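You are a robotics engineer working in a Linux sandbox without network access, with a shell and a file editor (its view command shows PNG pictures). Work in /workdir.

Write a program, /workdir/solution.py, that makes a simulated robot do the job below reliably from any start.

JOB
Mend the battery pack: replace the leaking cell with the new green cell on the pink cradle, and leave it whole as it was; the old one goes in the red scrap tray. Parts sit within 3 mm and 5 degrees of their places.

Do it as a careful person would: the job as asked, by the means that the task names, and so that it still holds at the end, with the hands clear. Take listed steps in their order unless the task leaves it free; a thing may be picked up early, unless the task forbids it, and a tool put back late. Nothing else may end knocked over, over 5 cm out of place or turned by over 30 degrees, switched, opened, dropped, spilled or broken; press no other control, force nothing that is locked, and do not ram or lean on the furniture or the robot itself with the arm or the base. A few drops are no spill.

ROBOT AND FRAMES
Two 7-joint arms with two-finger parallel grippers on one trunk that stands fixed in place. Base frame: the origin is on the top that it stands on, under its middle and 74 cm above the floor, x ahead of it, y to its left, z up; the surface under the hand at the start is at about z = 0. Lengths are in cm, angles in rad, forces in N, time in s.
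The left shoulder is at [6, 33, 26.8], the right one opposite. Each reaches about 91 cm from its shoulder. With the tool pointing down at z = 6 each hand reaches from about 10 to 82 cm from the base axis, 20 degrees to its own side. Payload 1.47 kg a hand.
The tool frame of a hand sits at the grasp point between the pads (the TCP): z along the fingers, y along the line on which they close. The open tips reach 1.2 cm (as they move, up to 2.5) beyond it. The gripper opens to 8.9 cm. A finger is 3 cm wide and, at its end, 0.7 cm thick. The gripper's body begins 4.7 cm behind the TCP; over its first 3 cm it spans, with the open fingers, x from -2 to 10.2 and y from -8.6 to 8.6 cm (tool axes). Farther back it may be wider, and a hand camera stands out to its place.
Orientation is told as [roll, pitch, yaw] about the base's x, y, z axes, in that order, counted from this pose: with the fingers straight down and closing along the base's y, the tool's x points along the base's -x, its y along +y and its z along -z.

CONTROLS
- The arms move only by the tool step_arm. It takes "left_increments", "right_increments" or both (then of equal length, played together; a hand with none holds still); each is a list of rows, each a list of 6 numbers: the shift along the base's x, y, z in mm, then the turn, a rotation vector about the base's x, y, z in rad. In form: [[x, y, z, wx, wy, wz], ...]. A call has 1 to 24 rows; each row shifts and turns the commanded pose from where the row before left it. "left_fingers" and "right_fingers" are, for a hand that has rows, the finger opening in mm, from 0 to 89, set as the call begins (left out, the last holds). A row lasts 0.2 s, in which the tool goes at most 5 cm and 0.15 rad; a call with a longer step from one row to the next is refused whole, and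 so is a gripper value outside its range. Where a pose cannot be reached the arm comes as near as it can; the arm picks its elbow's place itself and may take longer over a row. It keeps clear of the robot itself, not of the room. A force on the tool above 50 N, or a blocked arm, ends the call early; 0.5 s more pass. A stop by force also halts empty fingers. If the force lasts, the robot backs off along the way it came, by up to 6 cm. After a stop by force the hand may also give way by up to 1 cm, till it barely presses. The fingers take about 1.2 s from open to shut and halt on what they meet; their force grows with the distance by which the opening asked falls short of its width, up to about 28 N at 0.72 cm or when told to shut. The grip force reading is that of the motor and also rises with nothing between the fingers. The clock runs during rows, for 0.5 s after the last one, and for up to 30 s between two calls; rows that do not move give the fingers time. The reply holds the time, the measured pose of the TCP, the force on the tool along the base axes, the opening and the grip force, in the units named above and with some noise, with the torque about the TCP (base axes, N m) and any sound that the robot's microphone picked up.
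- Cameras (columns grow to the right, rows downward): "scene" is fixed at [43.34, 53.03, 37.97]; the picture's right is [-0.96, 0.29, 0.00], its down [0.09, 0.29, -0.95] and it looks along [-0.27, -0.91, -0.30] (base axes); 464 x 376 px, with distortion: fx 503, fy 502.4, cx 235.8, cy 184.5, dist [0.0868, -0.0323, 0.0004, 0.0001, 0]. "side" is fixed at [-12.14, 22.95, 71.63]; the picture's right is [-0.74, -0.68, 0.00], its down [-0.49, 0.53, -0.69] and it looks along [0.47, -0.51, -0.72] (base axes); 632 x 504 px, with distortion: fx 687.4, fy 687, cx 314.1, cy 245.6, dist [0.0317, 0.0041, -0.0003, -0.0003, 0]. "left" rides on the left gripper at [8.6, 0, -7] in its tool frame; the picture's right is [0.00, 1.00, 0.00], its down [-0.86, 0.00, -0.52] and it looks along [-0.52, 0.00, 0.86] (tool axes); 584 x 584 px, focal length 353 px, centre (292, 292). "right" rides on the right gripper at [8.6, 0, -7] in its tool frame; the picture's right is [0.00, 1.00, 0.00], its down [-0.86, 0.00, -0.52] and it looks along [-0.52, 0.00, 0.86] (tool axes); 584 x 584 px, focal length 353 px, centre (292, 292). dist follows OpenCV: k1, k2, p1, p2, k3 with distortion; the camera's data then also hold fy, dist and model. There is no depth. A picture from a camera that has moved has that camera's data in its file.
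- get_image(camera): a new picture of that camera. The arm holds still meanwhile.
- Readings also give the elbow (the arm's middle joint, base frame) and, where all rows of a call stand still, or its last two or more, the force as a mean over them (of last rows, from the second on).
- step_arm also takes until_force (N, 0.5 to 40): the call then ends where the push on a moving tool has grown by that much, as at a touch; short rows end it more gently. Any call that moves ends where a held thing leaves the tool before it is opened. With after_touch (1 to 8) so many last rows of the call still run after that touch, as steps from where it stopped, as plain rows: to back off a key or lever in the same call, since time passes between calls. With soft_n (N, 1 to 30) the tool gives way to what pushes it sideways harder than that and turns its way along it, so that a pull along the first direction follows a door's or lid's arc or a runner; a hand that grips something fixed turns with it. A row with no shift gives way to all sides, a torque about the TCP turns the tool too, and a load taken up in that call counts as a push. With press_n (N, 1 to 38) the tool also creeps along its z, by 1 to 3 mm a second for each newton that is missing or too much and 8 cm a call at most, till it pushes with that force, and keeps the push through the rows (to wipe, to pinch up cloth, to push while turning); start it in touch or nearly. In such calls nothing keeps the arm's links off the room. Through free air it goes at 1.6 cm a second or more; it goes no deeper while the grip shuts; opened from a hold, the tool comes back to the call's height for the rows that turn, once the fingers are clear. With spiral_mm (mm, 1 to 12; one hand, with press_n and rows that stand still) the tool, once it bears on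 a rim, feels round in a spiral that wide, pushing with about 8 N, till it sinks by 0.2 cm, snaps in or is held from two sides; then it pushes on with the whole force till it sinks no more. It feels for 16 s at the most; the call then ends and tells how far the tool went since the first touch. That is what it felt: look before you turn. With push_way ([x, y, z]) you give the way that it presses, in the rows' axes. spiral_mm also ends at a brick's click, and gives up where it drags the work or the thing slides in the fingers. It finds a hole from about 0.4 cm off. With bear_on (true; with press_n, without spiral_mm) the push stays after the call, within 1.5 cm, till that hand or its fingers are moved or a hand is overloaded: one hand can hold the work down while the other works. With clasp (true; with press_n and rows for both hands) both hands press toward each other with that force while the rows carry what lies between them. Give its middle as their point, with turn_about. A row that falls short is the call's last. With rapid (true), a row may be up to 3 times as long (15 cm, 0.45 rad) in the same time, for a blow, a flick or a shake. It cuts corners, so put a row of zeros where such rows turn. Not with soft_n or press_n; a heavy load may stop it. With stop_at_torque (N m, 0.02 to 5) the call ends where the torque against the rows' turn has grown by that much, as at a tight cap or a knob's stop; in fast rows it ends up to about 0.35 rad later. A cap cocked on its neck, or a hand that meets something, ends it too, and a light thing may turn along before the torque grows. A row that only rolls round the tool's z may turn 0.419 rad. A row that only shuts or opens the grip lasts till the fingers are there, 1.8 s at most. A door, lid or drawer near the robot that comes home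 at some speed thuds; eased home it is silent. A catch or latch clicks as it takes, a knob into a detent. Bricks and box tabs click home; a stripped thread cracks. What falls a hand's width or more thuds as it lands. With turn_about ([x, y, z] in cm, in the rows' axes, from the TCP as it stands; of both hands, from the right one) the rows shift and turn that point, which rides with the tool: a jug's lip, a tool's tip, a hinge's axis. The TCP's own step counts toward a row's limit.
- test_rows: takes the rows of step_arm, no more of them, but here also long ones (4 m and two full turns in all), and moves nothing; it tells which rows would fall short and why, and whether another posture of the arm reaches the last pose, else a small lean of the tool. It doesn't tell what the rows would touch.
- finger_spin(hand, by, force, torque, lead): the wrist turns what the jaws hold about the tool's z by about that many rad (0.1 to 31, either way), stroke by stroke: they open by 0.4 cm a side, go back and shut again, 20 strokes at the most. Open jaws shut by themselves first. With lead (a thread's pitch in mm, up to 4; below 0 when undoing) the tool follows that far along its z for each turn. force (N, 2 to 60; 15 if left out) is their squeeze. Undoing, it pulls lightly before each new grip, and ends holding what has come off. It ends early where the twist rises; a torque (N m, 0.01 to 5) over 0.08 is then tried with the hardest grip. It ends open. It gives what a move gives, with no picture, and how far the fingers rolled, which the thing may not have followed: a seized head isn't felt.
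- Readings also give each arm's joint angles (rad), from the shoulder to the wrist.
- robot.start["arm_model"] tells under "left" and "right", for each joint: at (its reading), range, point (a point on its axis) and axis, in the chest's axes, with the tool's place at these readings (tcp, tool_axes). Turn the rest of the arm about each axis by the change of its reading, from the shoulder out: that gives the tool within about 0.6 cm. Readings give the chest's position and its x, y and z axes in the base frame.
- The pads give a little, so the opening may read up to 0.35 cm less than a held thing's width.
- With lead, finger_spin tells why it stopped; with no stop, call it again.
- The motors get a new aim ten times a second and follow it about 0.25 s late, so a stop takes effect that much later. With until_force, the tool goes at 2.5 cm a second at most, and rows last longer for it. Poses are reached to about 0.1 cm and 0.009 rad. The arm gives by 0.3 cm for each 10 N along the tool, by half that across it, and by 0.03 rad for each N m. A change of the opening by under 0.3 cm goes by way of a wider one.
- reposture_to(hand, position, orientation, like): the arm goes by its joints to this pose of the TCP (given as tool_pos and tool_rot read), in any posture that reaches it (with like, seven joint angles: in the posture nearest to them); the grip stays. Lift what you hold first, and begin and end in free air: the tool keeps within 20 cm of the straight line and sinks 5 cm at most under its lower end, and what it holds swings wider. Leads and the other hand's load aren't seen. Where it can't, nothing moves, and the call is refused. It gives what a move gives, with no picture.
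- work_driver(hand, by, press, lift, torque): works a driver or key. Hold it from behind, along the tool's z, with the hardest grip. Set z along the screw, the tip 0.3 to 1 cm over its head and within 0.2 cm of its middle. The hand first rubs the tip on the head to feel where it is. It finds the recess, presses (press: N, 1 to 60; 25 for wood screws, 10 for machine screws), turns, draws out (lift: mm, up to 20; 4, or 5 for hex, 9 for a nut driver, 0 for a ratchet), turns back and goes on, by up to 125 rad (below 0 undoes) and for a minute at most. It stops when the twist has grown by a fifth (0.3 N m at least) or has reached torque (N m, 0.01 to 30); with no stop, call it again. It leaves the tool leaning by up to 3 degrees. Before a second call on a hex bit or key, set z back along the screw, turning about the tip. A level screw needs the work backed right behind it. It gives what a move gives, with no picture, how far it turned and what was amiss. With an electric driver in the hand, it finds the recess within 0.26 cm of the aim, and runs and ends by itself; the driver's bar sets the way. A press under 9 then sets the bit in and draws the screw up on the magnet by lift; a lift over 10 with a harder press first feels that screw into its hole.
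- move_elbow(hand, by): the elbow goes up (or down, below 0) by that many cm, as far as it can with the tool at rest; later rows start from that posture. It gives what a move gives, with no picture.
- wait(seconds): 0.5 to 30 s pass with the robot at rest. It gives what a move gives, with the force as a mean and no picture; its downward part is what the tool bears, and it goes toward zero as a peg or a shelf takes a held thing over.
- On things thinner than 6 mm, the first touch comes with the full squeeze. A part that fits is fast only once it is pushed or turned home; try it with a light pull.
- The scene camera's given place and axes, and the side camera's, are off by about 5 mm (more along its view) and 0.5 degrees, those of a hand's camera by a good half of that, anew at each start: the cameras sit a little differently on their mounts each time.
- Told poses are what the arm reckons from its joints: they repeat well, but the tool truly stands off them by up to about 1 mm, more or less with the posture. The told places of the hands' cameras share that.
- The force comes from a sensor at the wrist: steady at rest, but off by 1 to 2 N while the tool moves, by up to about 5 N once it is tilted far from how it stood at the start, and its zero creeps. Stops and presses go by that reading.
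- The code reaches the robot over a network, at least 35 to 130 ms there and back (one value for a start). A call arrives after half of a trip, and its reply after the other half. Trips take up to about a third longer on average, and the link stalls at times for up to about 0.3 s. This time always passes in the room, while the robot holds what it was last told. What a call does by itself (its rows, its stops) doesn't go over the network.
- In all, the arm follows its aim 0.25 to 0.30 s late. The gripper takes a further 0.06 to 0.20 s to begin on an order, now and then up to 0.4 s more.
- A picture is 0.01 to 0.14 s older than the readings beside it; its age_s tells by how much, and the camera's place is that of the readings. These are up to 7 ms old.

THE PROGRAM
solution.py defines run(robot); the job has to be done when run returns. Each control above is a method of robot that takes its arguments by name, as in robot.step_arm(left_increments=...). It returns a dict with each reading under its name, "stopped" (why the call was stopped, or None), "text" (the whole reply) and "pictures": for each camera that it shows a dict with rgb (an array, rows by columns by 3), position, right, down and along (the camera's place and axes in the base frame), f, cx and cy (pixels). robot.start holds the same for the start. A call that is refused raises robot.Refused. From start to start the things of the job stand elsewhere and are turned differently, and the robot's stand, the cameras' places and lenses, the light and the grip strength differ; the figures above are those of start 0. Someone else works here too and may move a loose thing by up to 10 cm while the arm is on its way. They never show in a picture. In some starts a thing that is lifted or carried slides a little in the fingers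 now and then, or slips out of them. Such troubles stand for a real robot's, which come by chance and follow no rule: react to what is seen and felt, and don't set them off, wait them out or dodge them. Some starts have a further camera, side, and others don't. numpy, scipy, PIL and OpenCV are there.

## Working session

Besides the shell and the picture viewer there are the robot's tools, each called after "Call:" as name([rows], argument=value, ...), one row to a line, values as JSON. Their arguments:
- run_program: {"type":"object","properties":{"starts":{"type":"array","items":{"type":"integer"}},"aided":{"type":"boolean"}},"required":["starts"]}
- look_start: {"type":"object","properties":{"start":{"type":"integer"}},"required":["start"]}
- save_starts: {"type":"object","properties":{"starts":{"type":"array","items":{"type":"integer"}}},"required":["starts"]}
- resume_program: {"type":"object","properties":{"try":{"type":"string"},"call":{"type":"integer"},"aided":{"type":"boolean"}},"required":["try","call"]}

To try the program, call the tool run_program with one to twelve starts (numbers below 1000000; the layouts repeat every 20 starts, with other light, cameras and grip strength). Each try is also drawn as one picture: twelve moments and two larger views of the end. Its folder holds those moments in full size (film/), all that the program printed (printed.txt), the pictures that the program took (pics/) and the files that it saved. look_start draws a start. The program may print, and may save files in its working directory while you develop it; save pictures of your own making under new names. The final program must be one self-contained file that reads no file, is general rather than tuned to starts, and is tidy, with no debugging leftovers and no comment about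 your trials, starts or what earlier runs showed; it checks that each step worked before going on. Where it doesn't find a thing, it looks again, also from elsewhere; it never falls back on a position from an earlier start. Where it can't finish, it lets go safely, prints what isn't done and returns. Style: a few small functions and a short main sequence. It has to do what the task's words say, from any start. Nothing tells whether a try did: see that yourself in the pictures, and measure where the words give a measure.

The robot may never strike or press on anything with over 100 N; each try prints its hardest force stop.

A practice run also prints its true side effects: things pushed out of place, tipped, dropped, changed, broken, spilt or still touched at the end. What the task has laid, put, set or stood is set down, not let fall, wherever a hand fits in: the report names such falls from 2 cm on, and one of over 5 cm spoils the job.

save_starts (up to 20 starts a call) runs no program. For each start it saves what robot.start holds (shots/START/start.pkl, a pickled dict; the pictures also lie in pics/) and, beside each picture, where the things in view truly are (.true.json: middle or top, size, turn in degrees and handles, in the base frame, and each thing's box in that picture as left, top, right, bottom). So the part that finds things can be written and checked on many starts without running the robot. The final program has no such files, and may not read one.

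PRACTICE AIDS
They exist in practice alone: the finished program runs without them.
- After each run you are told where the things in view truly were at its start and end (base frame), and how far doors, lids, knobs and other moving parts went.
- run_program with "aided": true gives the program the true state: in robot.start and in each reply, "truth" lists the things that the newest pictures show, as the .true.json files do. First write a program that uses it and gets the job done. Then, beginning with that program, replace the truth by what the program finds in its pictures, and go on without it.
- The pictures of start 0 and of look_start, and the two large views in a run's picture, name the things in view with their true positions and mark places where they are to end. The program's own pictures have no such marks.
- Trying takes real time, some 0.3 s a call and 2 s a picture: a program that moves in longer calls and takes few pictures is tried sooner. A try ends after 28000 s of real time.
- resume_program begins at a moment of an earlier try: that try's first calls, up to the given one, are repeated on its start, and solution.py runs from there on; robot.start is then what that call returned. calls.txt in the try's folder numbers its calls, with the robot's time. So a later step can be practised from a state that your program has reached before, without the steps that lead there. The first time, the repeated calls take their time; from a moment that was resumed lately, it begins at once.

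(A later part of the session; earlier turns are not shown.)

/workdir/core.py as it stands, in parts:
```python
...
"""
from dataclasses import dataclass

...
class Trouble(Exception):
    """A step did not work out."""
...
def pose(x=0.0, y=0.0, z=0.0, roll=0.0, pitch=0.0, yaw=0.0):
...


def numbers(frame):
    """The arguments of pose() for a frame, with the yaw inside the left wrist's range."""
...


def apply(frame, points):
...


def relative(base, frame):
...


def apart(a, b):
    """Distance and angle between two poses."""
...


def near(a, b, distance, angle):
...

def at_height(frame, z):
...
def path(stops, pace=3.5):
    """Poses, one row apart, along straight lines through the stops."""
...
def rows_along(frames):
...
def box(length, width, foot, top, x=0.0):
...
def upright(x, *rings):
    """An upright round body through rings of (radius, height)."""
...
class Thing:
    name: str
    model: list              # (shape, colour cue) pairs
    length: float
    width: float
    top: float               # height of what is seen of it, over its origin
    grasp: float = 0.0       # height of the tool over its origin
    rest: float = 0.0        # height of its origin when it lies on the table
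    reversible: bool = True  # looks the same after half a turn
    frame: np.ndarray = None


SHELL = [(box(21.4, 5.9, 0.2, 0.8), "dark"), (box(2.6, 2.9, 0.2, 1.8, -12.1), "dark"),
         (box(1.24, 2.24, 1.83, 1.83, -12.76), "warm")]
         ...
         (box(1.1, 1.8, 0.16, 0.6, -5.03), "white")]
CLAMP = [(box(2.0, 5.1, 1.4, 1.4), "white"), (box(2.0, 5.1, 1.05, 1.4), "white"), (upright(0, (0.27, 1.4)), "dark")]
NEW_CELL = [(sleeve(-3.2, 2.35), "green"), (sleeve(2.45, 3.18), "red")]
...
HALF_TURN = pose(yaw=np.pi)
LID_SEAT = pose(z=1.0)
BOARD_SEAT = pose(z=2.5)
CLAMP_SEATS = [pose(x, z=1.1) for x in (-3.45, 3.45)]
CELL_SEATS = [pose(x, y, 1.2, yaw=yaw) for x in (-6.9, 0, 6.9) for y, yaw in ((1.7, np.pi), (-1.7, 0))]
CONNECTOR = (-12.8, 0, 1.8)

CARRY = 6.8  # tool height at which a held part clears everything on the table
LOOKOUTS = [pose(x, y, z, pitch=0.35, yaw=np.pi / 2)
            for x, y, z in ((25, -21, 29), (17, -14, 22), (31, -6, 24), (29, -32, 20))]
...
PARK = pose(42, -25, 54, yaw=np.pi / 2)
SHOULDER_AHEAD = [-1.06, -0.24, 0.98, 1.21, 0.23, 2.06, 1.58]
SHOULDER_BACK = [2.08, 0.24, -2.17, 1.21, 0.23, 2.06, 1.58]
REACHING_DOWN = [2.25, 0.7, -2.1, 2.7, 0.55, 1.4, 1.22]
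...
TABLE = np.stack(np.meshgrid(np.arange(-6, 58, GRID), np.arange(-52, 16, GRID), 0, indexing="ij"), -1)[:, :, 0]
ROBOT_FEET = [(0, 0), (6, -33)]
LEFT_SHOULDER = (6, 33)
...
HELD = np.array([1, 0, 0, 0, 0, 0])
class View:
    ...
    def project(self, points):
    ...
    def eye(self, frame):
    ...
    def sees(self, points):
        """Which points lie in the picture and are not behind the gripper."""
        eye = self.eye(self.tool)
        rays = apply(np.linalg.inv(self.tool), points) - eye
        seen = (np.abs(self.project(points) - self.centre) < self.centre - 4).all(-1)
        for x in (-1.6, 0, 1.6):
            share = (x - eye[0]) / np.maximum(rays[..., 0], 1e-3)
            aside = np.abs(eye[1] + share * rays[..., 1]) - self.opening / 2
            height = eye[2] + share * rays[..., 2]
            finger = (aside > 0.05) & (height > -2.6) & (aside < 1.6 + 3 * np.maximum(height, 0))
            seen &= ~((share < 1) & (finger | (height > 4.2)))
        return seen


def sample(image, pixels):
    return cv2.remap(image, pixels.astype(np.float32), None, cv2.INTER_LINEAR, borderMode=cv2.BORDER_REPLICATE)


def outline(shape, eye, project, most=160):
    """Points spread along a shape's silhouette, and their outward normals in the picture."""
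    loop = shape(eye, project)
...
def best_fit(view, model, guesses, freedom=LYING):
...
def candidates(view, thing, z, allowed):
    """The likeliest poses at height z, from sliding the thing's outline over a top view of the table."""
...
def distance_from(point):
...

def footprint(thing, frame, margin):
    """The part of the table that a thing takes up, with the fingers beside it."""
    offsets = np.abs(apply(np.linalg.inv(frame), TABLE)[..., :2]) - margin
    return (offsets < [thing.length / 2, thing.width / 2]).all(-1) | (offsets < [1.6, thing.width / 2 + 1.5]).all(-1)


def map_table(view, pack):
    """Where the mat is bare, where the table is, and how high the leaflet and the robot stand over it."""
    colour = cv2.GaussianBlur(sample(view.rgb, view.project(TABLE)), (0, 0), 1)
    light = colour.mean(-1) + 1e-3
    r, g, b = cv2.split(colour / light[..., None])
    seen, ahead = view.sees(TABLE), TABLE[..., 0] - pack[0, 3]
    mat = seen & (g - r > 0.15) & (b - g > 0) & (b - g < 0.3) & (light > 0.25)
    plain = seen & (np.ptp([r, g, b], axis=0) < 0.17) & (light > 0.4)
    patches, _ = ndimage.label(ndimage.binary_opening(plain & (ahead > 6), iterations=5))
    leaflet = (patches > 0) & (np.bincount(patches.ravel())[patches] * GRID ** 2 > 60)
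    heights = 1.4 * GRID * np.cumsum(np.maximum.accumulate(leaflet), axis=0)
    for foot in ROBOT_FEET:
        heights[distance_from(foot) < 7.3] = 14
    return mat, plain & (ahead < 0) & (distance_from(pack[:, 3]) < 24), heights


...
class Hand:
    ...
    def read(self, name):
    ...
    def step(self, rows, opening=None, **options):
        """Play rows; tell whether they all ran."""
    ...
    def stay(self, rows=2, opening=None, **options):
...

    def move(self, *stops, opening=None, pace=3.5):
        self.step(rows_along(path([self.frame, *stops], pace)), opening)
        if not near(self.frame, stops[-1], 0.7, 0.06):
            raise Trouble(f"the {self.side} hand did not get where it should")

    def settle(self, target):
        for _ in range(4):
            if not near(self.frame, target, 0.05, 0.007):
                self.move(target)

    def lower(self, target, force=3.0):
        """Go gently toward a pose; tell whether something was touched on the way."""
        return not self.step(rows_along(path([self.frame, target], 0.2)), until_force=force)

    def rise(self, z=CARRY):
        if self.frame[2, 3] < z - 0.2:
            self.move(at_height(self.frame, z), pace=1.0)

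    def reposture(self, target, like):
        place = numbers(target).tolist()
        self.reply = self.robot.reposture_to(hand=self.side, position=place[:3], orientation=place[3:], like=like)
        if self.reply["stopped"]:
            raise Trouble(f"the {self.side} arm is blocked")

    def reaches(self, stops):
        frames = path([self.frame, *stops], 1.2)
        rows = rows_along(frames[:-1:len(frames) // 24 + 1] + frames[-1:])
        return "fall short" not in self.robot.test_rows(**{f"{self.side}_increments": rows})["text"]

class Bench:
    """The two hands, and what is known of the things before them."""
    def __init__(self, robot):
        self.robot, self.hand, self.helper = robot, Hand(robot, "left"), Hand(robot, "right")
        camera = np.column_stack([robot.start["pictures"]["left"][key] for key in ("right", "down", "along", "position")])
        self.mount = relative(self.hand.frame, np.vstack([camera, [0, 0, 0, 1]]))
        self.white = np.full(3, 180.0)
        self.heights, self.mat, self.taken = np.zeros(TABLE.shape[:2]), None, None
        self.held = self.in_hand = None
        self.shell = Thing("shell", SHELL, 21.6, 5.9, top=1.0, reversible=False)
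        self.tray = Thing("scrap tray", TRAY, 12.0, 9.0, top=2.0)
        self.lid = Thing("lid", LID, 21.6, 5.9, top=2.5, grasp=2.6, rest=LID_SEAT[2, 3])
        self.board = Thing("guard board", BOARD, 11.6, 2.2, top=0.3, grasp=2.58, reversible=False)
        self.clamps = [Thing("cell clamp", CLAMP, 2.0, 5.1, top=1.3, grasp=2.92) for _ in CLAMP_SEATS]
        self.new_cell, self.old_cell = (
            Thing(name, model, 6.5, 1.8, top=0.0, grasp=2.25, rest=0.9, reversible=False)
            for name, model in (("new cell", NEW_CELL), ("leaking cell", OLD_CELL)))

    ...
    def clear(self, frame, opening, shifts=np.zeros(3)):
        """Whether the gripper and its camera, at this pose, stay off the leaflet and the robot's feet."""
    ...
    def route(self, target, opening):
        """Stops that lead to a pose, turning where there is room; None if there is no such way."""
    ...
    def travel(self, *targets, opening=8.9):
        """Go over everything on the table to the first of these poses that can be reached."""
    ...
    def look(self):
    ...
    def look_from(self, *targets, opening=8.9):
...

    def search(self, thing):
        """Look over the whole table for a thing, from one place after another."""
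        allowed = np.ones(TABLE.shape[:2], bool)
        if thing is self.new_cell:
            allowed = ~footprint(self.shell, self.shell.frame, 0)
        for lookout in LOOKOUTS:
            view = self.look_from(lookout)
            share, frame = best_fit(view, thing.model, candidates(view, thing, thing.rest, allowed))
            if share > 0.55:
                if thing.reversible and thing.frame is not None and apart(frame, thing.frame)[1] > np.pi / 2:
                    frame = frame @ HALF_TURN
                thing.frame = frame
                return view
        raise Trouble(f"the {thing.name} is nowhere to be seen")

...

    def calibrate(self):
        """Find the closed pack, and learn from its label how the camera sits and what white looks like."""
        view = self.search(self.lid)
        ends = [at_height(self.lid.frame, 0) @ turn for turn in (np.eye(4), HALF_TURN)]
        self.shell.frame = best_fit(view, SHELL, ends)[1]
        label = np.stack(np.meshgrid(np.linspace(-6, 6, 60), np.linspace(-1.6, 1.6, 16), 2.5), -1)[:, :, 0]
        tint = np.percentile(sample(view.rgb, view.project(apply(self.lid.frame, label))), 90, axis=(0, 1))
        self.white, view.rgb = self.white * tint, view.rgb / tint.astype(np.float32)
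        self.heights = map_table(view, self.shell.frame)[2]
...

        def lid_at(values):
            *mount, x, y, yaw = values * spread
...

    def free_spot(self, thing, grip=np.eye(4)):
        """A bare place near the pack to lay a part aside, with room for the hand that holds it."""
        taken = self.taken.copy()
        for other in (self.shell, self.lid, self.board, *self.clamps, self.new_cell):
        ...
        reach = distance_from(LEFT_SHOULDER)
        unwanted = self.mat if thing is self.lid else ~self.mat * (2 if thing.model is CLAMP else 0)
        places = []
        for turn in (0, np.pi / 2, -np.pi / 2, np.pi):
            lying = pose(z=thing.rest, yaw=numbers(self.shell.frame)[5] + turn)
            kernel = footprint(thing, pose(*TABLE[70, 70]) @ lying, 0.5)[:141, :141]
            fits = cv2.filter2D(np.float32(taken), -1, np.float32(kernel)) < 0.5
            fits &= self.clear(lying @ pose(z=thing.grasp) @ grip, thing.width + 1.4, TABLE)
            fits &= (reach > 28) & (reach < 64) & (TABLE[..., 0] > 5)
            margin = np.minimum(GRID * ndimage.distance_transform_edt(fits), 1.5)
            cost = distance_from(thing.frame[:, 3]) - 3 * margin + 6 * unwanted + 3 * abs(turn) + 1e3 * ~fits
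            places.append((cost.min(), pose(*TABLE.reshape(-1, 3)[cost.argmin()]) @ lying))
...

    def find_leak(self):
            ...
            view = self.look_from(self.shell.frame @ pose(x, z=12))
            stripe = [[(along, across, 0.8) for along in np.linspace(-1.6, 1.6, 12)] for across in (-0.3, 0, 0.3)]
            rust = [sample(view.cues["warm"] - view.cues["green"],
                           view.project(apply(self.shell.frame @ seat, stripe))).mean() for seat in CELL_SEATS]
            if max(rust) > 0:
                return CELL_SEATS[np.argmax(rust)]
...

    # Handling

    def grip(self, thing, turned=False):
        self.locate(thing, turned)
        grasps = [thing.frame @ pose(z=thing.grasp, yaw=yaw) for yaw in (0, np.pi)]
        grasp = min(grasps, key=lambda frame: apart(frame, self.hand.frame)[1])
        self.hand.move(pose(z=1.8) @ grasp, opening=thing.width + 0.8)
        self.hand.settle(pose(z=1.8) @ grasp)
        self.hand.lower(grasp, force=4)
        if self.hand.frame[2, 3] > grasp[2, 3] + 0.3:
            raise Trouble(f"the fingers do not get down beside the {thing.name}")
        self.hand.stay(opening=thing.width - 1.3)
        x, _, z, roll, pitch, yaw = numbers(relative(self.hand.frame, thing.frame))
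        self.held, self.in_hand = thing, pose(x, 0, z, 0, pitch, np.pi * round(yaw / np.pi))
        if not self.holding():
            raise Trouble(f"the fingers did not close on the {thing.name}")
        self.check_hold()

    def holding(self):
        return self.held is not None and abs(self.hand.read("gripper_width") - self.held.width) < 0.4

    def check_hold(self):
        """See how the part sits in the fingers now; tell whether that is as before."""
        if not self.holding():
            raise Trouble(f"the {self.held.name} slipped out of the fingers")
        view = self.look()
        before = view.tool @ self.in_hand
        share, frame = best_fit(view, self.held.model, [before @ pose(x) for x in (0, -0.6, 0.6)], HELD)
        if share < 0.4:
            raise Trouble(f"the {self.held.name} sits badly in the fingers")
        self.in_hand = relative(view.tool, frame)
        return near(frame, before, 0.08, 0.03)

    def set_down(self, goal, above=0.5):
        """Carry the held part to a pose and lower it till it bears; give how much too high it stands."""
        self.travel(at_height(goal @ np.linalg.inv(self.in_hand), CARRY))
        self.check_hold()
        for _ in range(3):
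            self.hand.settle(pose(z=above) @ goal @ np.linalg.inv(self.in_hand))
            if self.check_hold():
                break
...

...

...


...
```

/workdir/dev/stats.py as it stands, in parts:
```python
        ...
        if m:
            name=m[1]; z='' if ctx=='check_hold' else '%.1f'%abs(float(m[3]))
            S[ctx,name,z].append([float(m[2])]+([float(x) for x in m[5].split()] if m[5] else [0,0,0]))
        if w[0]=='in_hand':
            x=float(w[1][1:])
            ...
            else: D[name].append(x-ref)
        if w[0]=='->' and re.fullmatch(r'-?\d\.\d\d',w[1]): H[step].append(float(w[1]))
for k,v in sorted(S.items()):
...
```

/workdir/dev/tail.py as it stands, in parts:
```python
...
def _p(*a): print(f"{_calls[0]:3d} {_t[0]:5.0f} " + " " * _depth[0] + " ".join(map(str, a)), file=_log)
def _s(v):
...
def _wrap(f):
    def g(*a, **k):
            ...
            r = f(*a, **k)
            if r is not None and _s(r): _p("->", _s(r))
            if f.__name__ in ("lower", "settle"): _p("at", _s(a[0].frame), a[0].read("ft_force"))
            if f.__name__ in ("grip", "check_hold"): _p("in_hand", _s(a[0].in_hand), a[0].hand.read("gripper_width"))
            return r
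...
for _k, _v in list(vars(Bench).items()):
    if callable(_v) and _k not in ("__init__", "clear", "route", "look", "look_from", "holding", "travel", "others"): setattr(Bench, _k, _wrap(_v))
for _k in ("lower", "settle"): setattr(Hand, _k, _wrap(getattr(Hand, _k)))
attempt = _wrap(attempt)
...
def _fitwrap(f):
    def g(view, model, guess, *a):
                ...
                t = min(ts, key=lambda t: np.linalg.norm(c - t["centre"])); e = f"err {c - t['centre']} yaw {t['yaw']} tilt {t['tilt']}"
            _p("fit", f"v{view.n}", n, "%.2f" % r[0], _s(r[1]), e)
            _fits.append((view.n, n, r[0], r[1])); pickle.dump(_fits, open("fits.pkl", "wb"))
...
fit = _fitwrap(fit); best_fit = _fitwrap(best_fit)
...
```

```bash
cd /workdir && cat runs/012_start4/log.txt
```

```text
stay (-3 9 1|4 0 -2) (1 7 -1|5 -2 -2) (1 7 -1|5 -2 -2) (1 7 -1|5 -2 -2)
open (1 2 -3|5 -2 -2) (3 6 -5|5 -2 -2) (-1 7 -4|5 -4 -2) (1 6 -6|5 -2 -2) (0 7 -6|5 -2 -2) (1 6 2|5 -2 -2) (0 10 -3|5 -4 -2)
feed (-1 -6 -1|-2 9 -2) (0 3 1|-3 0 7) (3 -2 7|5 -1 -2) (2 0 -3|-4 0 -2) (-9 2 -8|5 -2 -2) (1 0 5|-3 0 -2) (-1 1 2|-3 0 -2)
long (4 -7 -2|5 -3 7) (6 -4 -5|5 -3 7) (1 -6 -3|5 -3 7) (1 0 -1|5 -2 7)
stay (-5 4 0|-2 2 -3) (-2 4 -2|-2 0 -2) (-3 5 -2|-2 0 -2) (-2 5 -2|-2 0 -2)
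open (-2 3 -6|-2 0 -2) (-3 1 -7|-2 0 -2) (-3 2 1|-2 0 -2) (-1 -1 1|-2 0 -2) (-5 2 1|-2 0 -2) (-2 0 2|-2 0 -2) (0 2 -2|-2 0 -2)
feed (1 0 0|7 0 -2) (-1 -1 0|-1 2 -2) (0 -2 -3|-2 2 7) (-1 9 8|-2 2 -2) (-2 -1 -5|-2 0 -2) (10 -3 2|7 -2 -2) (-6 0 0|-4 2 7)
long (5 -6 5|2 -5 -2) (3 -4 -1|2 -5 -2) (3 -3 3|2 -5 -2) (-1 -1 1|3 -5 -2)
stay (1 8 7|5 7 -2) (5 3 7|7 5 -2) (5 3 8|5 5 -2) (5 3 8|5 5 -2)
open (5 3 4|7 6 -2) (6 -3 6|5 6 -2) (7 -4 3|5 6 -2) (6 -2 1|7 3 -2) (7 -1 8|5 5 -2) (5 -1 4|5 5 -2) (7 -1 6|5 5 -2)
feed (-2 2 5|-5 -2 -2) (1 1 -10|4 -3 9) (-1 1 9|-3 -2 -2) (-2 1 -7|-2 7 -2) (1 -1 4|5 -3 -2) (-2 -2 -2|-5 -2 -2) (1 -2 -1|7 5 -2)
long (-3 5 -5|-4 -5 -2) (-2 2 -1|-4 -5 -2) (1 -3 0|-4 -3 0) (2 4 0|-4 -5 -2)
```

```bash
cd /workdir && cp core.py dev/core_v1.py && python3 - <<'E'
s=open('core.py').read()
def sub(a,b,new):
    global s
    i=s.index(a); j=s.index(b,i) if b else len(s); s=s[:i]+new+s[j:]
def rep(a,b):
    global s
    assert a in s,a
    s=s.replace(a,b)
rep('''CLAMP = [(box(2.0, 5.1, 1.4, 1.4), "white"), (box(2.0, 5.1, 1.05, 1.4), "white"), (upright(0, (0.27, 1.4)), "dark")]''',
'''CLAMP = [(box(2.0, 5.1, 1.45, 1.45), "white"), (box(2.0, 5.1, 1.15, 1.45), "white"), (upright(0, (0.27, 1.45)), "dark")]''')
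rep("pose(x, z=1.1) for","pose(x, z=1.05) for")
rep("top=1.3, grasp=2.92","top=1.4, grasp=2.85")
rep('''    reversible: bool = True  #''','''    sure: float = 0.7        # share of its outline that must be found
    reversible: bool = True  #''')
rep('top=1.0, reversible=False)','top=1.0, sure=0.45, reversible=False)')
sub('def footprint','def map_table','''def footprint(thing, frame, margin=0.0, fingers=False):
    """The part of the table that a thing takes up, alone or with the fingers beside it."""
    offsets = np.abs(apply(np.linalg.inv(frame), TABLE)[..., :2]) - margin
    beside = (offsets < [1.8, thing.width / 2 + 1.2]).all(-1)
    return (offsets < [thing.length / 2, thing.width / 2]).all(-1) | beside & fingers


def overlaps(area, thing, lying, fingers):
    """Where on the table a thing, turned like this, would reach into an area."""
    kernel = footprint(thing, pose(*TABLE[70, 70]) @ lying, 0.4, fingers)[:141, :141]
    return cv2.filter2D(np.float32(area), -1, np.float32(kernel)) > 0.5


''')
sub('    def move(self, *stops','    def reposture','''    def move(self, *stops, opening=None, pace=3.5):
        if self.step(rows_along(path([self.frame, *stops], pace)), opening):
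            if not near(self.frame, stops[-1], 0.3, 0.03):
                self.step(rows_along(path([self.frame, stops[-1]])))
            if near(self.frame, stops[-1], 0.7, 0.06):
                return
        raise Trouble(f"the {self.side} hand did not get where it should: {self.reply['stopped'] or 'out of reach'}")

    def settle(self, target):
        for _ in range(4):
            gap = (target - self.frame)[:3, 3]
            if np.linalg.norm(gap * [1, 1, 0.3]) > 0.055:
                self.step([[*10 * gap, 0, 0, 0]])

    def lower(self, z, force=3.0):
        """Go gently down to a height; tell whether something was touched on the way."""
        return not self.step(rows_along(path([self.frame, at_height(self.frame, z)], 0.2)), until_force=force)

    def rise(self, z=CARRY):
        if self.frame[2, 3] < z - 0.2:
            self.move(at_height(self.frame, z), pace=1.0)

    def load(self):
        """The weight that the hand bears, but for the sensor's zero."""
        self.reply = self.robot.wait(seconds=0.6)
        return -self.read("ft_force")[2]

''')
sub('    def search(self','    def calibrate','''    def others(self, thing):
        things = (self.shell, self.tray, self.lid, self.board, *self.clamps, self.new_cell, self.old_cell)
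        return [other for other in things if other is not thing and other.frame is not None]

    def search(self, thing):
        """Look over the whole table for a thing, from one place after another."""
        allowed = np.ones(TABLE.shape[:2], bool)
        for other in self.others(thing):
            if other.model is thing.model or other is self.shell and thing is not self.lid:
                allowed &= ~footprint(other, other.frame, 0.5)
        for lookout in LOOKOUTS:
            view = self.look_from(lookout)
            share, frame = best_fit(view, thing.model, candidates(view, thing, thing.rest, allowed))
            if share > thing.sure - 0.05:
                if thing.reversible and thing.frame is not None and apart(frame, thing.frame)[1] > np.pi / 2:
                    frame = frame @ HALF_TURN
                thing.frame = frame
                return view
        raise Trouble(f"the {thing.name} is nowhere to be seen")

    def measure(self, thing, view):
        """Correct a thing's pose from a picture; tell whether it is there."""
        share, frame = fit(view, thing.model, thing.frame)
        if share > thing.sure:
            thing.frame = frame
        return share > thing.sure

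    def locate(self, thing, turned=False):
        """Bring the hand over a thing and measure its pose from there; search for it if it is gone."""
        for _ in range(4):
            expected = thing.frame
            over = pose(*expected[:2, 3], CARRY, yaw=numbers(expected)[5])
            if thing is self.shell:
                over = over @ pose(-4.8)
            ways = [over @ HALF_TURN, over] if turned else [over, over @ HALF_TURN]
            view = self.look_from(*ways, opening=thing.width + 1.4)
            if self.measure(thing, view):
                if near(thing.frame, expected, 0.5, 0.1):
                    return view
            elif self.held:
                break
            else:
                self.search(thing)
        raise Trouble(f"the {thing.name} is not where it was")

''')
rep('''        self.shell.frame = best_fit(view, SHELL, ends)[1]
        label = np.stack(np.meshgrid(np.linspace(-6, 6, 60), np.linspace(-1.6, 1.6, 16), 2.5), -1)[:, :, 0]
        tint = np.percentile(sample(view.rgb, view.project(apply(self.lid.frame, label))), 90, axis=(0, 1))
''','''        self.shell.frame = max(ends, key=lambda end: view.patch(view.cues["warm"], end @ CONNECTOR, 3, 3).mean())
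        tint = np.percentile(view.patch(view.rgb, self.lid.frame @ pose(z=self.lid.top), 12, 3), 90, axis=(0, 1))
''')
rep("CONNECTOR = (-12.8, 0, 1.8)","CONNECTOR = pose(-12.8, z=1.8)")
rep('''        return seen


def sample''','''        return seen

    def patch(self, image, frame, length, width):
        """The values of an image over a flat rectangle."""
        grid = np.stack(np.meshgrid(*(np.arange(-side / 2, side / 2, 0.1) for side in (length, width)), 0), -1)
        return sample(image, self.project(apply(frame, grid[:, :, 0])))


def sample''')
sub('        taken = self.taken.copy()','        unwanted =','''        taken, kept = self.taken.copy(), np.zeros_like(self.taken)
        for other in self.others(thing):
            taken |= footprint(other, other.frame, 0.3)
            kept |= footprint(other, other.frame, fingers=True)
        handy = (np.abs(distance_from(LEFT_SHOULDER) - 46) < 18) & (TABLE[..., 0] > 5)
        for foot in ROBOT_FEET:
            handy &= distance_from(foot) > 14
''')
sub('            kernel = footprint(thing, pose','            margin =','''            fits = handy & ~overlaps(taken, thing, lying, True) & ~overlaps(kept, thing, lying, False)
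            fits &= self.clear(lying @ pose(z=thing.grasp) @ grip, thing.width + 1.4, TABLE)
''')
rep('''        places = []
        for turn in (0, np.pi / 2, -np.pi / 2, np.pi):
            lying = pose(z=thing.rest, yaw=numbers(self.shell.frame)[5] + turn)
''','''        places = []
        for turn in (0, np.pi / 2, -np.pi / 2, np.pi):
            tool = pose(z=thing.rest + thing.grasp, yaw=numbers(self.shell.frame)[5] + turn)
            lying = tool @ pose(z=-thing.grasp, yaw=numbers(self.in_hand)[5])
''')
rep("self.clear(lying @ pose(z=thing.grasp) @ grip, thing","self.clear(tool, thing")
rep('''    def free_spot(self, thing, grip=np.eye(4)):
        """A bare place near the pack to lay a part aside, with room for the hand that holds it."""
''','''    def free_spot(self):
        """A bare place nearby to lay the held part aside, with room for the hand."""
        thing = self.held
''')
rep("distance_from(thing.frame[:, 3]) - 3 * margin + 6 * unwanted + 3 * abs(turn)","distance_from(self.hand.frame[:, 3]) - 3 * margin + 8 * unwanted + 2 * abs(turn)")
sub('            stripe = ','            if max(rust)','''            rust = [view.patch(view.cues["warm"] - view.cues["green"], self.shell.frame @ seat @ pose(z=0.8), 3, 0.6).mean()
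                    for seat in CELL_SEATS]
''')
sub('    # Handling',None,'''    # Handling

    def grip(self, thing, turned=False):
        self.locate(thing, turned)
        grasps = [thing.frame @ pose(z=thing.grasp, yaw=yaw) for yaw in (0, np.pi)]
        grasp = min(grasps, key=lambda frame: apart(frame, self.hand.frame)[1])
        self.hand.move(pose(z=2) @ grasp, opening=thing.width + 0.8)
        self.hand.lower(grasp[2, 3], force=4)
        if self.hand.frame[2, 3] < grasp[2, 3] + 0.3:
            self.hand.stay(opening=thing.width - 1.3)
            x, _, z, _, pitch, yaw = numbers(relative(self.hand.frame, thing.frame))
            self.held, self.in_hand = thing, pose(x, 0, z, 0, pitch, np.pi * round(yaw / np.pi))
            if self.holding():
                self.in_hand = self.seen_in_hand()[1]
                return
            self.release()
        raise Trouble(f"the fingers did not close on the {thing.name}")

    def holding(self):
        gone = "left the tool" in (self.hand.reply["stopped"] or "")
        return self.held is not None and abs(self.hand.read("gripper_width") - self.held.width) < 0.25 and not gone

    def seen_in_hand(self):
        view = self.look()
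        share, frame = fit(view, self.held.model, view.tool @ self.in_hand, HELD)
        return share, relative(view.tool, frame)

    def check_hold(self):
        share, in_hand = self.seen_in_hand()
        if not (self.holding() and share > 0.25 and near(in_hand, self.in_hand, 0.08, 1)):
            raise Trouble(f"the {self.held.name} has slid in the fingers")

    def tool_for(self, goal):
        return goal @ np.linalg.inv(self.in_hand)

    def touch_down(self, goal):
        """Lower the held part till it bears; give how far over its goal that is."""
        z = self.tool_for(goal)[2, 3]
        if not (self.hand.lower(z - 0.7) and self.holding()):
            raise Trouble(f"the {self.held.name} did not come to rest")
        return self.hand.frame[2, 3] - z

    def insert(self, goal, depth):
        """Bring the held part over a seat this deep, and feel with light touches till it goes in."""
        self.travel(at_height(self.tool_for(goal), CARRY))
        if not self.hand.lower(self.tool_for(goal)[2, 3] + depth + 0.25):
            for x, y in PROBES:
                self.hand.settle(pose(z=depth + 0.25) @ self.tool_for(goal @ pose(x, y)))
                self.check_hold()
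                if self.touch_down(goal) < 0.3:
                    return
        raise Trouble(f"the {self.held.name} does not go into its place")

    def lay_down(self):
        """Lay the held part on the table, at another place if something is in the way."""
        for _ in range(4):
            spot = self.free_spot()
            tool = at_height(self.tool_for(spot), CARRY)
            self.hand.rise()
            if self.route(tool, self.held.width):
                self.travel(tool)
                if self.touch_down(spot) < 0.75:
                    return self.release(spot)
            self.taken |= distance_from(spot[:, 3]) < 1
        raise Trouble(f"the {self.held.name} cannot be laid aside")

    def release(self, frame=None):
        thing, self.held = self.held, None
        thing.frame = thing.frame if frame is None else frame
        self.hand.stay(opening=thing.width + 0.7)
        self.hand.rise()

    def free_hand(self):
        """After a failed step: lay down what is still held, or note where it fell, and lift the hand."""
        for _ in range(2):
            if self.holding():
                with suppress(Trouble):
                    self.lay_down()
        if self.holding():
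            self.hand.lower(self.held.grasp - 0.5)
        if self.held:
            x, y, _, _, _, yaw = numbers(self.hand.frame @ self.in_hand)
            unmoved = np.hypot(*(self.held.frame[:2, 3] - (x, y))) < 0.7
            self.release(None if unmoved else pose(x, y, self.held.rest, yaw=yaw))
        self.hand.rise()


# ------------------------------------------------------------------ the steps of the job

@contextmanager
def shell_held_down(bench):
    """Press the right hand's shut fingers on the connector, leaning away from that arm's own foot."""
    helper, tip = bench.helper, (bench.shell.frame @ CONNECTOR)[:3, 3]
    lean = np.clip((34 - np.linalg.norm(tip[:2] - ROBOT_FEET[1])) / 32, 0, 0.7)
    contact = pose(*tip, roll=lean, yaw=numbers(bench.shell.frame)[5]) @ pose(z=2.5)
    try:
        helper.reposture(pose(y=-1, z=8) @ contact, REACHING_DOWN)
        helper.move(pose(z=1.4) @ contact)
        if not helper.lower(contact[2, 3] - 0.4, force=4):
            raise Trouble("the connector is not under the right hand")
        helper.stay(5, press_n=15, bear_on=True, push_way=[0, 0, -1])
        yield
    finally:
        if helper.frame[2, 3] < CARRY:
            helper.move(pose(y=-0.3, z=1.5) @ helper.frame, pose(y=-2, z=8) @ helper.frame)
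        helper.reposture(PARK, SHOULDER_BACK)


def open_pack(bench):
    hand, lid = bench.hand, bench.lid
    hand.rise()
    empty = hand.load()
    bench.grip(lid, turned=True)
    if lid.rest:
        bench.shell.frame = at_height(lid.frame, 0)
        try:
            with shell_held_down(bench):
                hand.step([[0, 0, 1.5, 0, 0, 0]] * 9)
            if hand.load() > empty + PACK_WEIGHT / 2:
                raise Trouble("the lid did not come off")
        except (Trouble, bench.robot.Refused):
            hand.lower(bench.tool_for(lid.frame)[2, 3])
            bench.release()
            raise
        lid.rest = 0.0
    bench.lay_down()
    bench.locate(bench.shell)


def lay_aside(bench, thing):
    bench.grip(thing)
    bench.lay_down()


def scrap(bench):
    cell, tray = bench.old_cell, bench.tray
    bench.search(tray)
    bench.grip(cell, turned=apart(cell.frame, bench.shell.frame)[1] > np.pi / 2)
    bench.hand.rise()
    tools = [pose(yaw=np.pi / 2), pose(roll=0.25, yaw=np.pi), pose(roll=0.45, yaw=np.pi), pose(roll=-0.45)]
    goals = [pose(*tray.frame[:2, 3], 1.3, *numbers(tool @ bench.in_hand)[3:]) for tool in tools]
    for goal in goals:
        if bench.route(bench.tool_for(goal), cell.width):
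            break
    if not bench.measure(tray, bench.look_from(pose(z=3) @ bench.tool_for(goal))):
        raise Trouble("the scrap tray is not where it was")
    if bench.touch_down(goal) > 0.8:
        raise Trouble("the leaking cell does not go into the tray")
    bench.release(pose(*goal[:3, 3], yaw=numbers(goal)[5]))


def install(bench, thing, seat, depth):
    bench.grip(thing, turned=seat[0, 0] < 0)
    bench.locate(bench.shell)
    bench.insert(bench.shell.frame @ seat, depth)
    bench.release(bench.shell.frame @ seat)
    view = bench.locate(bench.shell)
    if not (bench.measure(thing, view) and near(thing.frame, bench.shell.frame @ seat, 0.3, 0.08)):
        raise Trouble(f"the {thing.name} does not sit in its place")


def close_pack(bench):
    hand, lid = bench.hand, bench.lid
    bench.locate(bench.shell)
    empty = hand.load()
    bench.grip(lid)
    goal = bench.shell.frame @ LID_SEAT @ pose(yaw=numbers(bench.in_hand)[5])
    bench.insert(goal, 0.85)
    hand.stay(8, press_n=20)
    hand.step([[0, 0, 1.5, 0, 0, 0]] * 6)
    fast = hand.load() > empty + PACK_WEIGHT / 2
    hand.lower(bench.tool_for(goal)[2, 3] - 0.3, force=PACK_WEIGHT + 1)
    bench.release(goal)
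    if not fast:
        raise Trouble("the lid is not fast")


def attempt(bench, step, *arguments):
    for tries_left in range(3, -1, -1):
        try:
            return step(bench, *arguments)
        except (Trouble, bench.robot.Refused) as trouble:
            print(f"Setback: {trouble}")
            bench.free_hand()
            if not tries_left:
                raise


def run(robot):
    bench = Bench(robot)
    bench.hand.move(at_height(bench.hand.frame, 33), pose(32, -2, 33))
    bench.helper.move(pose(34, -29, 38), opening=0)
    for posture in (SHOULDER_AHEAD, SHOULDER_BACK):
        bench.helper.reposture(PARK, posture)
    attempt(bench, Bench.calibrate)
    attempt(bench, Bench.search, bench.new_cell)
    attempt(bench, Bench.survey)
    attempt(bench, open_pack)
    leak = attempt(bench, Bench.find_leak)
    parts = [(bench.board, BOARD_SEAT, 0.6)]
    parts += [(clamp, seat, 2.05) for clamp, seat in zip(bench.clamps, CLAMP_SEATS) if apart(seat, leak)[0] < 5]
    for part, seat, _ in parts:
        part.frame = bench.shell.frame @ seat
        attempt(bench, lay_aside, part)
    bench.old_cell.frame = bench.shell.frame @ leak
    attempt(bench, scrap)
    for part, seat, depth in [(bench.new_cell, leak, 0.8)] + parts[::-1]:
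        attempt(bench, install, part, seat, depth)
    attempt(bench, close_pack)
    bench.look_from(LOOKOUTS[0])
''')
rep("from dataclasses","from contextlib import contextmanager, suppress\nfrom dataclasses")
rep('''CARRY = 6.8''','''PACK_WEIGHT = 3.7

PROBES = [(0, 0), (0.1, 0), (-0.1, 0), (0, 0.1), (0, -0.1), (0.2, 0), (-0.2, 0)]
CARRY = 6.8''')
rep('12.0, 9.0, top=2.0)','12.0, 9.0, top=2.0, sure=0.55)')
open('core.py','w').write(s)
t=open('dev/tail.py').read()
t=t.replace('("grip", "check_hold")','("grip",)').replace('for _k in ("lower", "settle"):','for _k in ("load",):').replace('"travel", "others")','"travel", "others", "tool_for", "seen_in_hand", "measure")')
t=t.replace('''            if r is not None and _s(r): _p("->", _s(r))''','''            if r is not None and _s(r): _p("->", _s(r), *(["ctl", (numbers(a[0].hand.frame) - numbers(a[0].tool_for(a[1])))[:2]] if f.__name__ == "touch_down" else []))''')
t=t.replace('''            _p("fit", f"v{view.n}"''','''            if a and a[0] is HELD: e += " dx %.2f" % relative(guess, r[1])[0, 3]
            _p("fit", f"v{view.n}"''')
open('dev/tail.py','w').write(t)
t=open('dev/stats.py').read()
t=t.replace("z='' if ctx=='check_hold'","z='held' if ' dx ' in l").replace("S[ctx,name,z]","S['search' if ctx=='search' else '',name,z]")
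t=t[:t.index("        if w[0]=='in_hand'")]+"        if ' dx ' in l: D[name,ctx].append(float(w[-1]))\n"+t[t.index("        if w[0]=='->'"):]
t=t.replace("if w[0]=='->' and re","if w[0]=='->' and 'ctl' in l and re")
open('dev/stats.py','w').write(t)
E
cat core.py dev/tail.py > solution.py; python3 -c "import core"; python3 -m pyflakes core.py 2>&1 | head
```

```text
python3.13: No module named pyflakes
```

Call:
run_program(starts=[1,5,9,14], aided=true)

```text
start 1: the program ran to its end; ended at 413 s after 378 calls; force stops 0; side effects: none; picture: runs/013_start1/film.png
truly, at the start (base frame, cm): green cell middle [30.2, -19.1, 0.9], turned 145.0 degrees; battery pack lid middle [18.3, -16.0, 2.2], turned -90.0 degrees; scrap top [19.8, -38.2, 0.4], turned 0.0 degrees; battery leaflet middle [47.2, -24.4, 13.3], turned -91.0 degrees; copier memory module middle [34.3, 10.9, 2.3], turned -90.0 degrees; copier memory module middle [34.3, 14.9, 2.3], turned -90.0 degrees; parts rack middle [27.3, 15.4, 0.9], turned -90.0 degrees; pink cradle middle [18.3, 1.2, 0.5], turned 0.0 degrees; knurled thumb nut middle [17.8, 10.2, 2.4], turned 90.0 degrees; battery pack shell middle [18.3, -17.3, 1.5], turned -90.0 degrees; knurled thumb nut middle [17.8, 15.7, 2.4], turned 90.0 degrees; red scrap tray middle [19.8, -38.2, 1.1], turned 0.0 degrees; purple boot stick middle [17.8, 20.4, 3.3], turned -90.0 degrees
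truly, at the end (base frame, cm): green cell middle [16.7, -15.9, 1.2], turned -90.0 degrees; battery pack lid middle [18.4, -15.9, 2.2], turned -90.0 degrees; leaking cell middle [19.9, -38.4, 1.3], turned 0.0 degrees; scrap top [19.8, -38.2, 0.4], turned 0.0 degrees; battery pack shell middle [18.4, -17.2, 1.5], turned -90.0 degrees; pink cradle middle [18.3, 1.2, 0.5], turned 0.0 degrees; knurled thumb nut middle [17.8, 10.2, 2.4], turned 90.0 degrees; red scrap tray middle [19.8, -38.2, 1.1], turned 0.0 degrees; black power module middle [24.8, 12.4, 2.7], turned -90.0 degrees; battery leaflet middle [47.2, -24.4, 13.3], turned -91.0 degrees; knurled thumb nut middle [17.8, 15.7, 2.4], turned 90.0 degrees; copier memory module middle [34.3, 10.9, 2.3], turned -90.0 degrees; parts rack middle [27.3, 15.4, 0.9], turned -90.0 degrees; copier memory module middle [34.3, 14.9, 2.3], turned -90.0 degrees; purple boot stick middle [17.8, 20.4, 3.3], turned -90.0 degrees; gold heat sink middle [24.8, 19.4, 2.8], turned -90.0 degrees
Setback: the lid does not go into its place
Setback: the lid is not fast
Setback: the shell is not where it was
Setback: the shell is not where it was
EXC  Trouble(f"the {thing.name} is not where it was")
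<run_path>.Trouble: the shell is not where it was

start 5: the program ran to its end; ended at 404 s after 363 calls; force stops 0; side effects: none; picture: runs/013_start5/film.png
truly, at the start (base frame, cm): green cell middle [17.2, -3.6, 0.9], turned 176.0 degrees; battery pack lid middle [28.3, -11.0, 2.2], turned -90.0 degrees; scrap top [39.4, -19.3, 0.4], turned 113.0 degrees; battery leaflet middle [59.8, -12.1, 13.3], turned -93.0 degrees; copier memory module middle [44.3, 15.9, 2.3], turned -90.0 degrees; copier memory module middle [44.3, 19.9, 2.3], turned -90.0 degrees; black power module middle [34.8, 17.4, 2.7], turned -90.0 degrees; pink cradle middle [28.3, 6.2, 0.5], turned 0.0 degrees; red scrap tray middle [39.4, -19.3, 1.1], turned 113.0 degrees; battery pack shell middle [28.3, -12.3, 1.5], turned -90.0 degrees; knurled thumb nut middle [27.8, 15.2, 2.4], turned 90.0 degrees; parts rack middle [37.3, 20.4, 0.9], turned -90.0 degrees; square case fan middle [44.3, 24.9, 3.4], turned -90.0 degrees
truly, at the end (base frame, cm): green cell middle [26.6, -11.0, 1.2], turned -90.0 degrees; battery pack lid middle [28.3, -11.0, 2.2], turned -90.0 degrees; leaking cell middle [39.2, -19.5, 1.3], turned -90.0 degrees; scrap top [39.4, -19.3, 0.4], turned 113.0 degrees; battery pack shell middle [28.3, -12.3, 1.5], turned -90.0 degrees; red scrap tray middle [39.4, -19.3, 1.1], turned 113.0 degrees; pink cradle middle [28.3, 6.2, 0.5], turned 0.0 degrees; battery leaflet middle [59.8, -12.1, 13.3], turned -93.0 degrees
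Setback: the lid is not fast
Setback: the shell is not where it was
Setback: the shell is not where it was
Setback: the shell is not where it was
EXC  Trouble(f"the {thing.name} is not where it was")
<run_path>.Trouble: the shell is not where it was

start 9: the program ran to its end; ended at 465 s after 409 calls; force stops 0; side effects: none; picture: runs/013_start9/film.png
truly, at the start (base frame, cm): green cell middle [8.8, -9.9, 0.9], turned 23.0 degrees; battery pack lid middle [18.3, -16.0, 2.2], turned -90.0 degrees; scrap top [19.8, -38.2, 0.4], turned 0.0 degrees; red scrap tray middle [19.8, -38.2, 1.1], turned 0.0 degrees; battery leaflet middle [44.7, -22.0, 13.3], turned -74.0 degrees; copier memory module middle [34.3, 10.9, 2.3], turned -90.0 degrees; battery pack shell middle [18.3, -17.3, 1.5], turned -90.0 degrees; copier memory module middle [34.3, 14.9, 2.3], turned -90.0 degrees; black power module middle [24.8, 12.4, 2.7], turned -90.0 degrees; pink cradle middle [18.3, 1.2, 0.5], turned 0.0 degrees; square case fan middle [34.3, 19.9, 3.4], turned -90.0 degrees; knurled thumb nut middle [17.8, 10.2, 2.4], turned 90.0 degrees; parts rack middle [27.3, 15.4, 0.9], turned -90.0 degrees; gold heat sink middle [24.8, 19.4, 2.8], turned -90.0 degrees; knurled thumb nut middle [17.8, 15.7, 2.4], turned 90.0 degrees
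truly, at the end (base frame, cm): battery pack lid middle [18.3, -15.9, 2.2], turned -90.0 degrees; leaking cell middle [19.9, -38.1, 1.3], turned 0.0 degrees; scrap top [19.8, -38.2, 0.4], turned 0.0 degrees; battery leaflet middle [44.8, -22.0, 13.3], turned -74.0 degrees; battery pack shell middle [18.3, -17.2, 1.5], turned -90.0 degrees; red scrap tray middle [19.8, -38.2, 1.1], turned 0.0 degrees; pink cradle middle [18.3, 1.2, 0.5], turned 0.0 degrees; knurled thumb nut middle [17.8, 10.2, 2.4], turned 90.0 degrees; copier memory module middle [34.3, 10.9, 2.3], turned -90.0 degrees; black power module middle [24.8, 12.4, 2.7], turned -90.0 degrees
Setback: the cell clamp has slid in the fingers
Setback: the lid is not fast
Setback: the shell is not where it was
Setback: the shell is not where it was
Setback: the shell is not where it was
EXC  Trouble(f"the {thing.name} is not where it was")
<run_path>.Trouble: the shell is not where it was

start 14: the program ran to its end; ended at 429 s after 397 calls; force stops 0; side effects: none; picture: runs/013_start14/film.png
truly, at the start (base frame, cm): green cell middle [2.0, -15.8, 0.9], turned -34.0 degrees; battery pack lid middle [18.3, -16.0, 2.2], turned -90.0 degrees; scrap top [19.8, -38.2, 0.4], turned 0.0 degrees; battery leaflet middle [41.1, -25.6, 13.3], turned -85.0 degrees; copier memory module middle [34.3, 10.9, 2.3], turned -90.0 degrees; red scrap tray middle [19.8, -38.2, 1.1], turned 0.0 degrees; copier memory module middle [34.3, 14.9, 2.3], turned -90.0 degrees; black power module middle [24.8, 12.4, 2.7], turned -90.0 degrees; square case fan middle [34.3, 19.9, 3.4], turned -90.0 degrees; pink cradle middle [18.3, 1.2, 0.5], turned 0.0 degrees; parts rack middle [27.3, 15.4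, 0.9], turned -90.0 degrees; knurled thumb nut middle [17.8, 10.2, 2.4], turned 90.0 degrees; gold heat sink middle [24.8, 19.4, 2.8], turned -90.0 degrees; battery pack shell middle [18.3, -17.3, 1.5], turned -90.0 degrees; knurled thumb nut middle [17.8, 15.7, 2.4], turned 90.0 degrees
truly, at the end (base frame, cm): green cell middle [16.6, -16.1, 1.2], turned -90.0 degrees; battery pack lid middle [18.4, -16.1, 2.2], turned -90.0 degrees; leaking cell middle [19.8, -38.2, 1.3], turned 0.0 degrees; scrap top [19.8, -38.2, 0.4], turned 0.0 degrees; battery leaflet middle [41.1, -25.6, 13.3], turned -85.0 degrees; battery pack shell middle [18.4, -17.4, 1.5], turned -90.0 degrees; red scrap tray middle [19.8, -38.2, 1.1], turned 0.0 degrees; pink cradle middle [18.3, 1.2, 0.5], turned 0.0 degrees; knurled thumb nut middle [17.8, 10.2, 2.4], turned 90.0 degrees; copier memory module middle [34.3, 10.9, 2.3], turned -90.0 degrees; black power module middle [24.8, 12.4, 2.7], turned -90.0 degrees
Setback: the lid is not fast
Setback: the shell is not where it was
Setback: the shell is not where it was
Setback: the shell is not where it was
EXC  Trouble(f"the {thing.name} is not where it was")
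<run_path>.Trouble: the shell is not where it was
```

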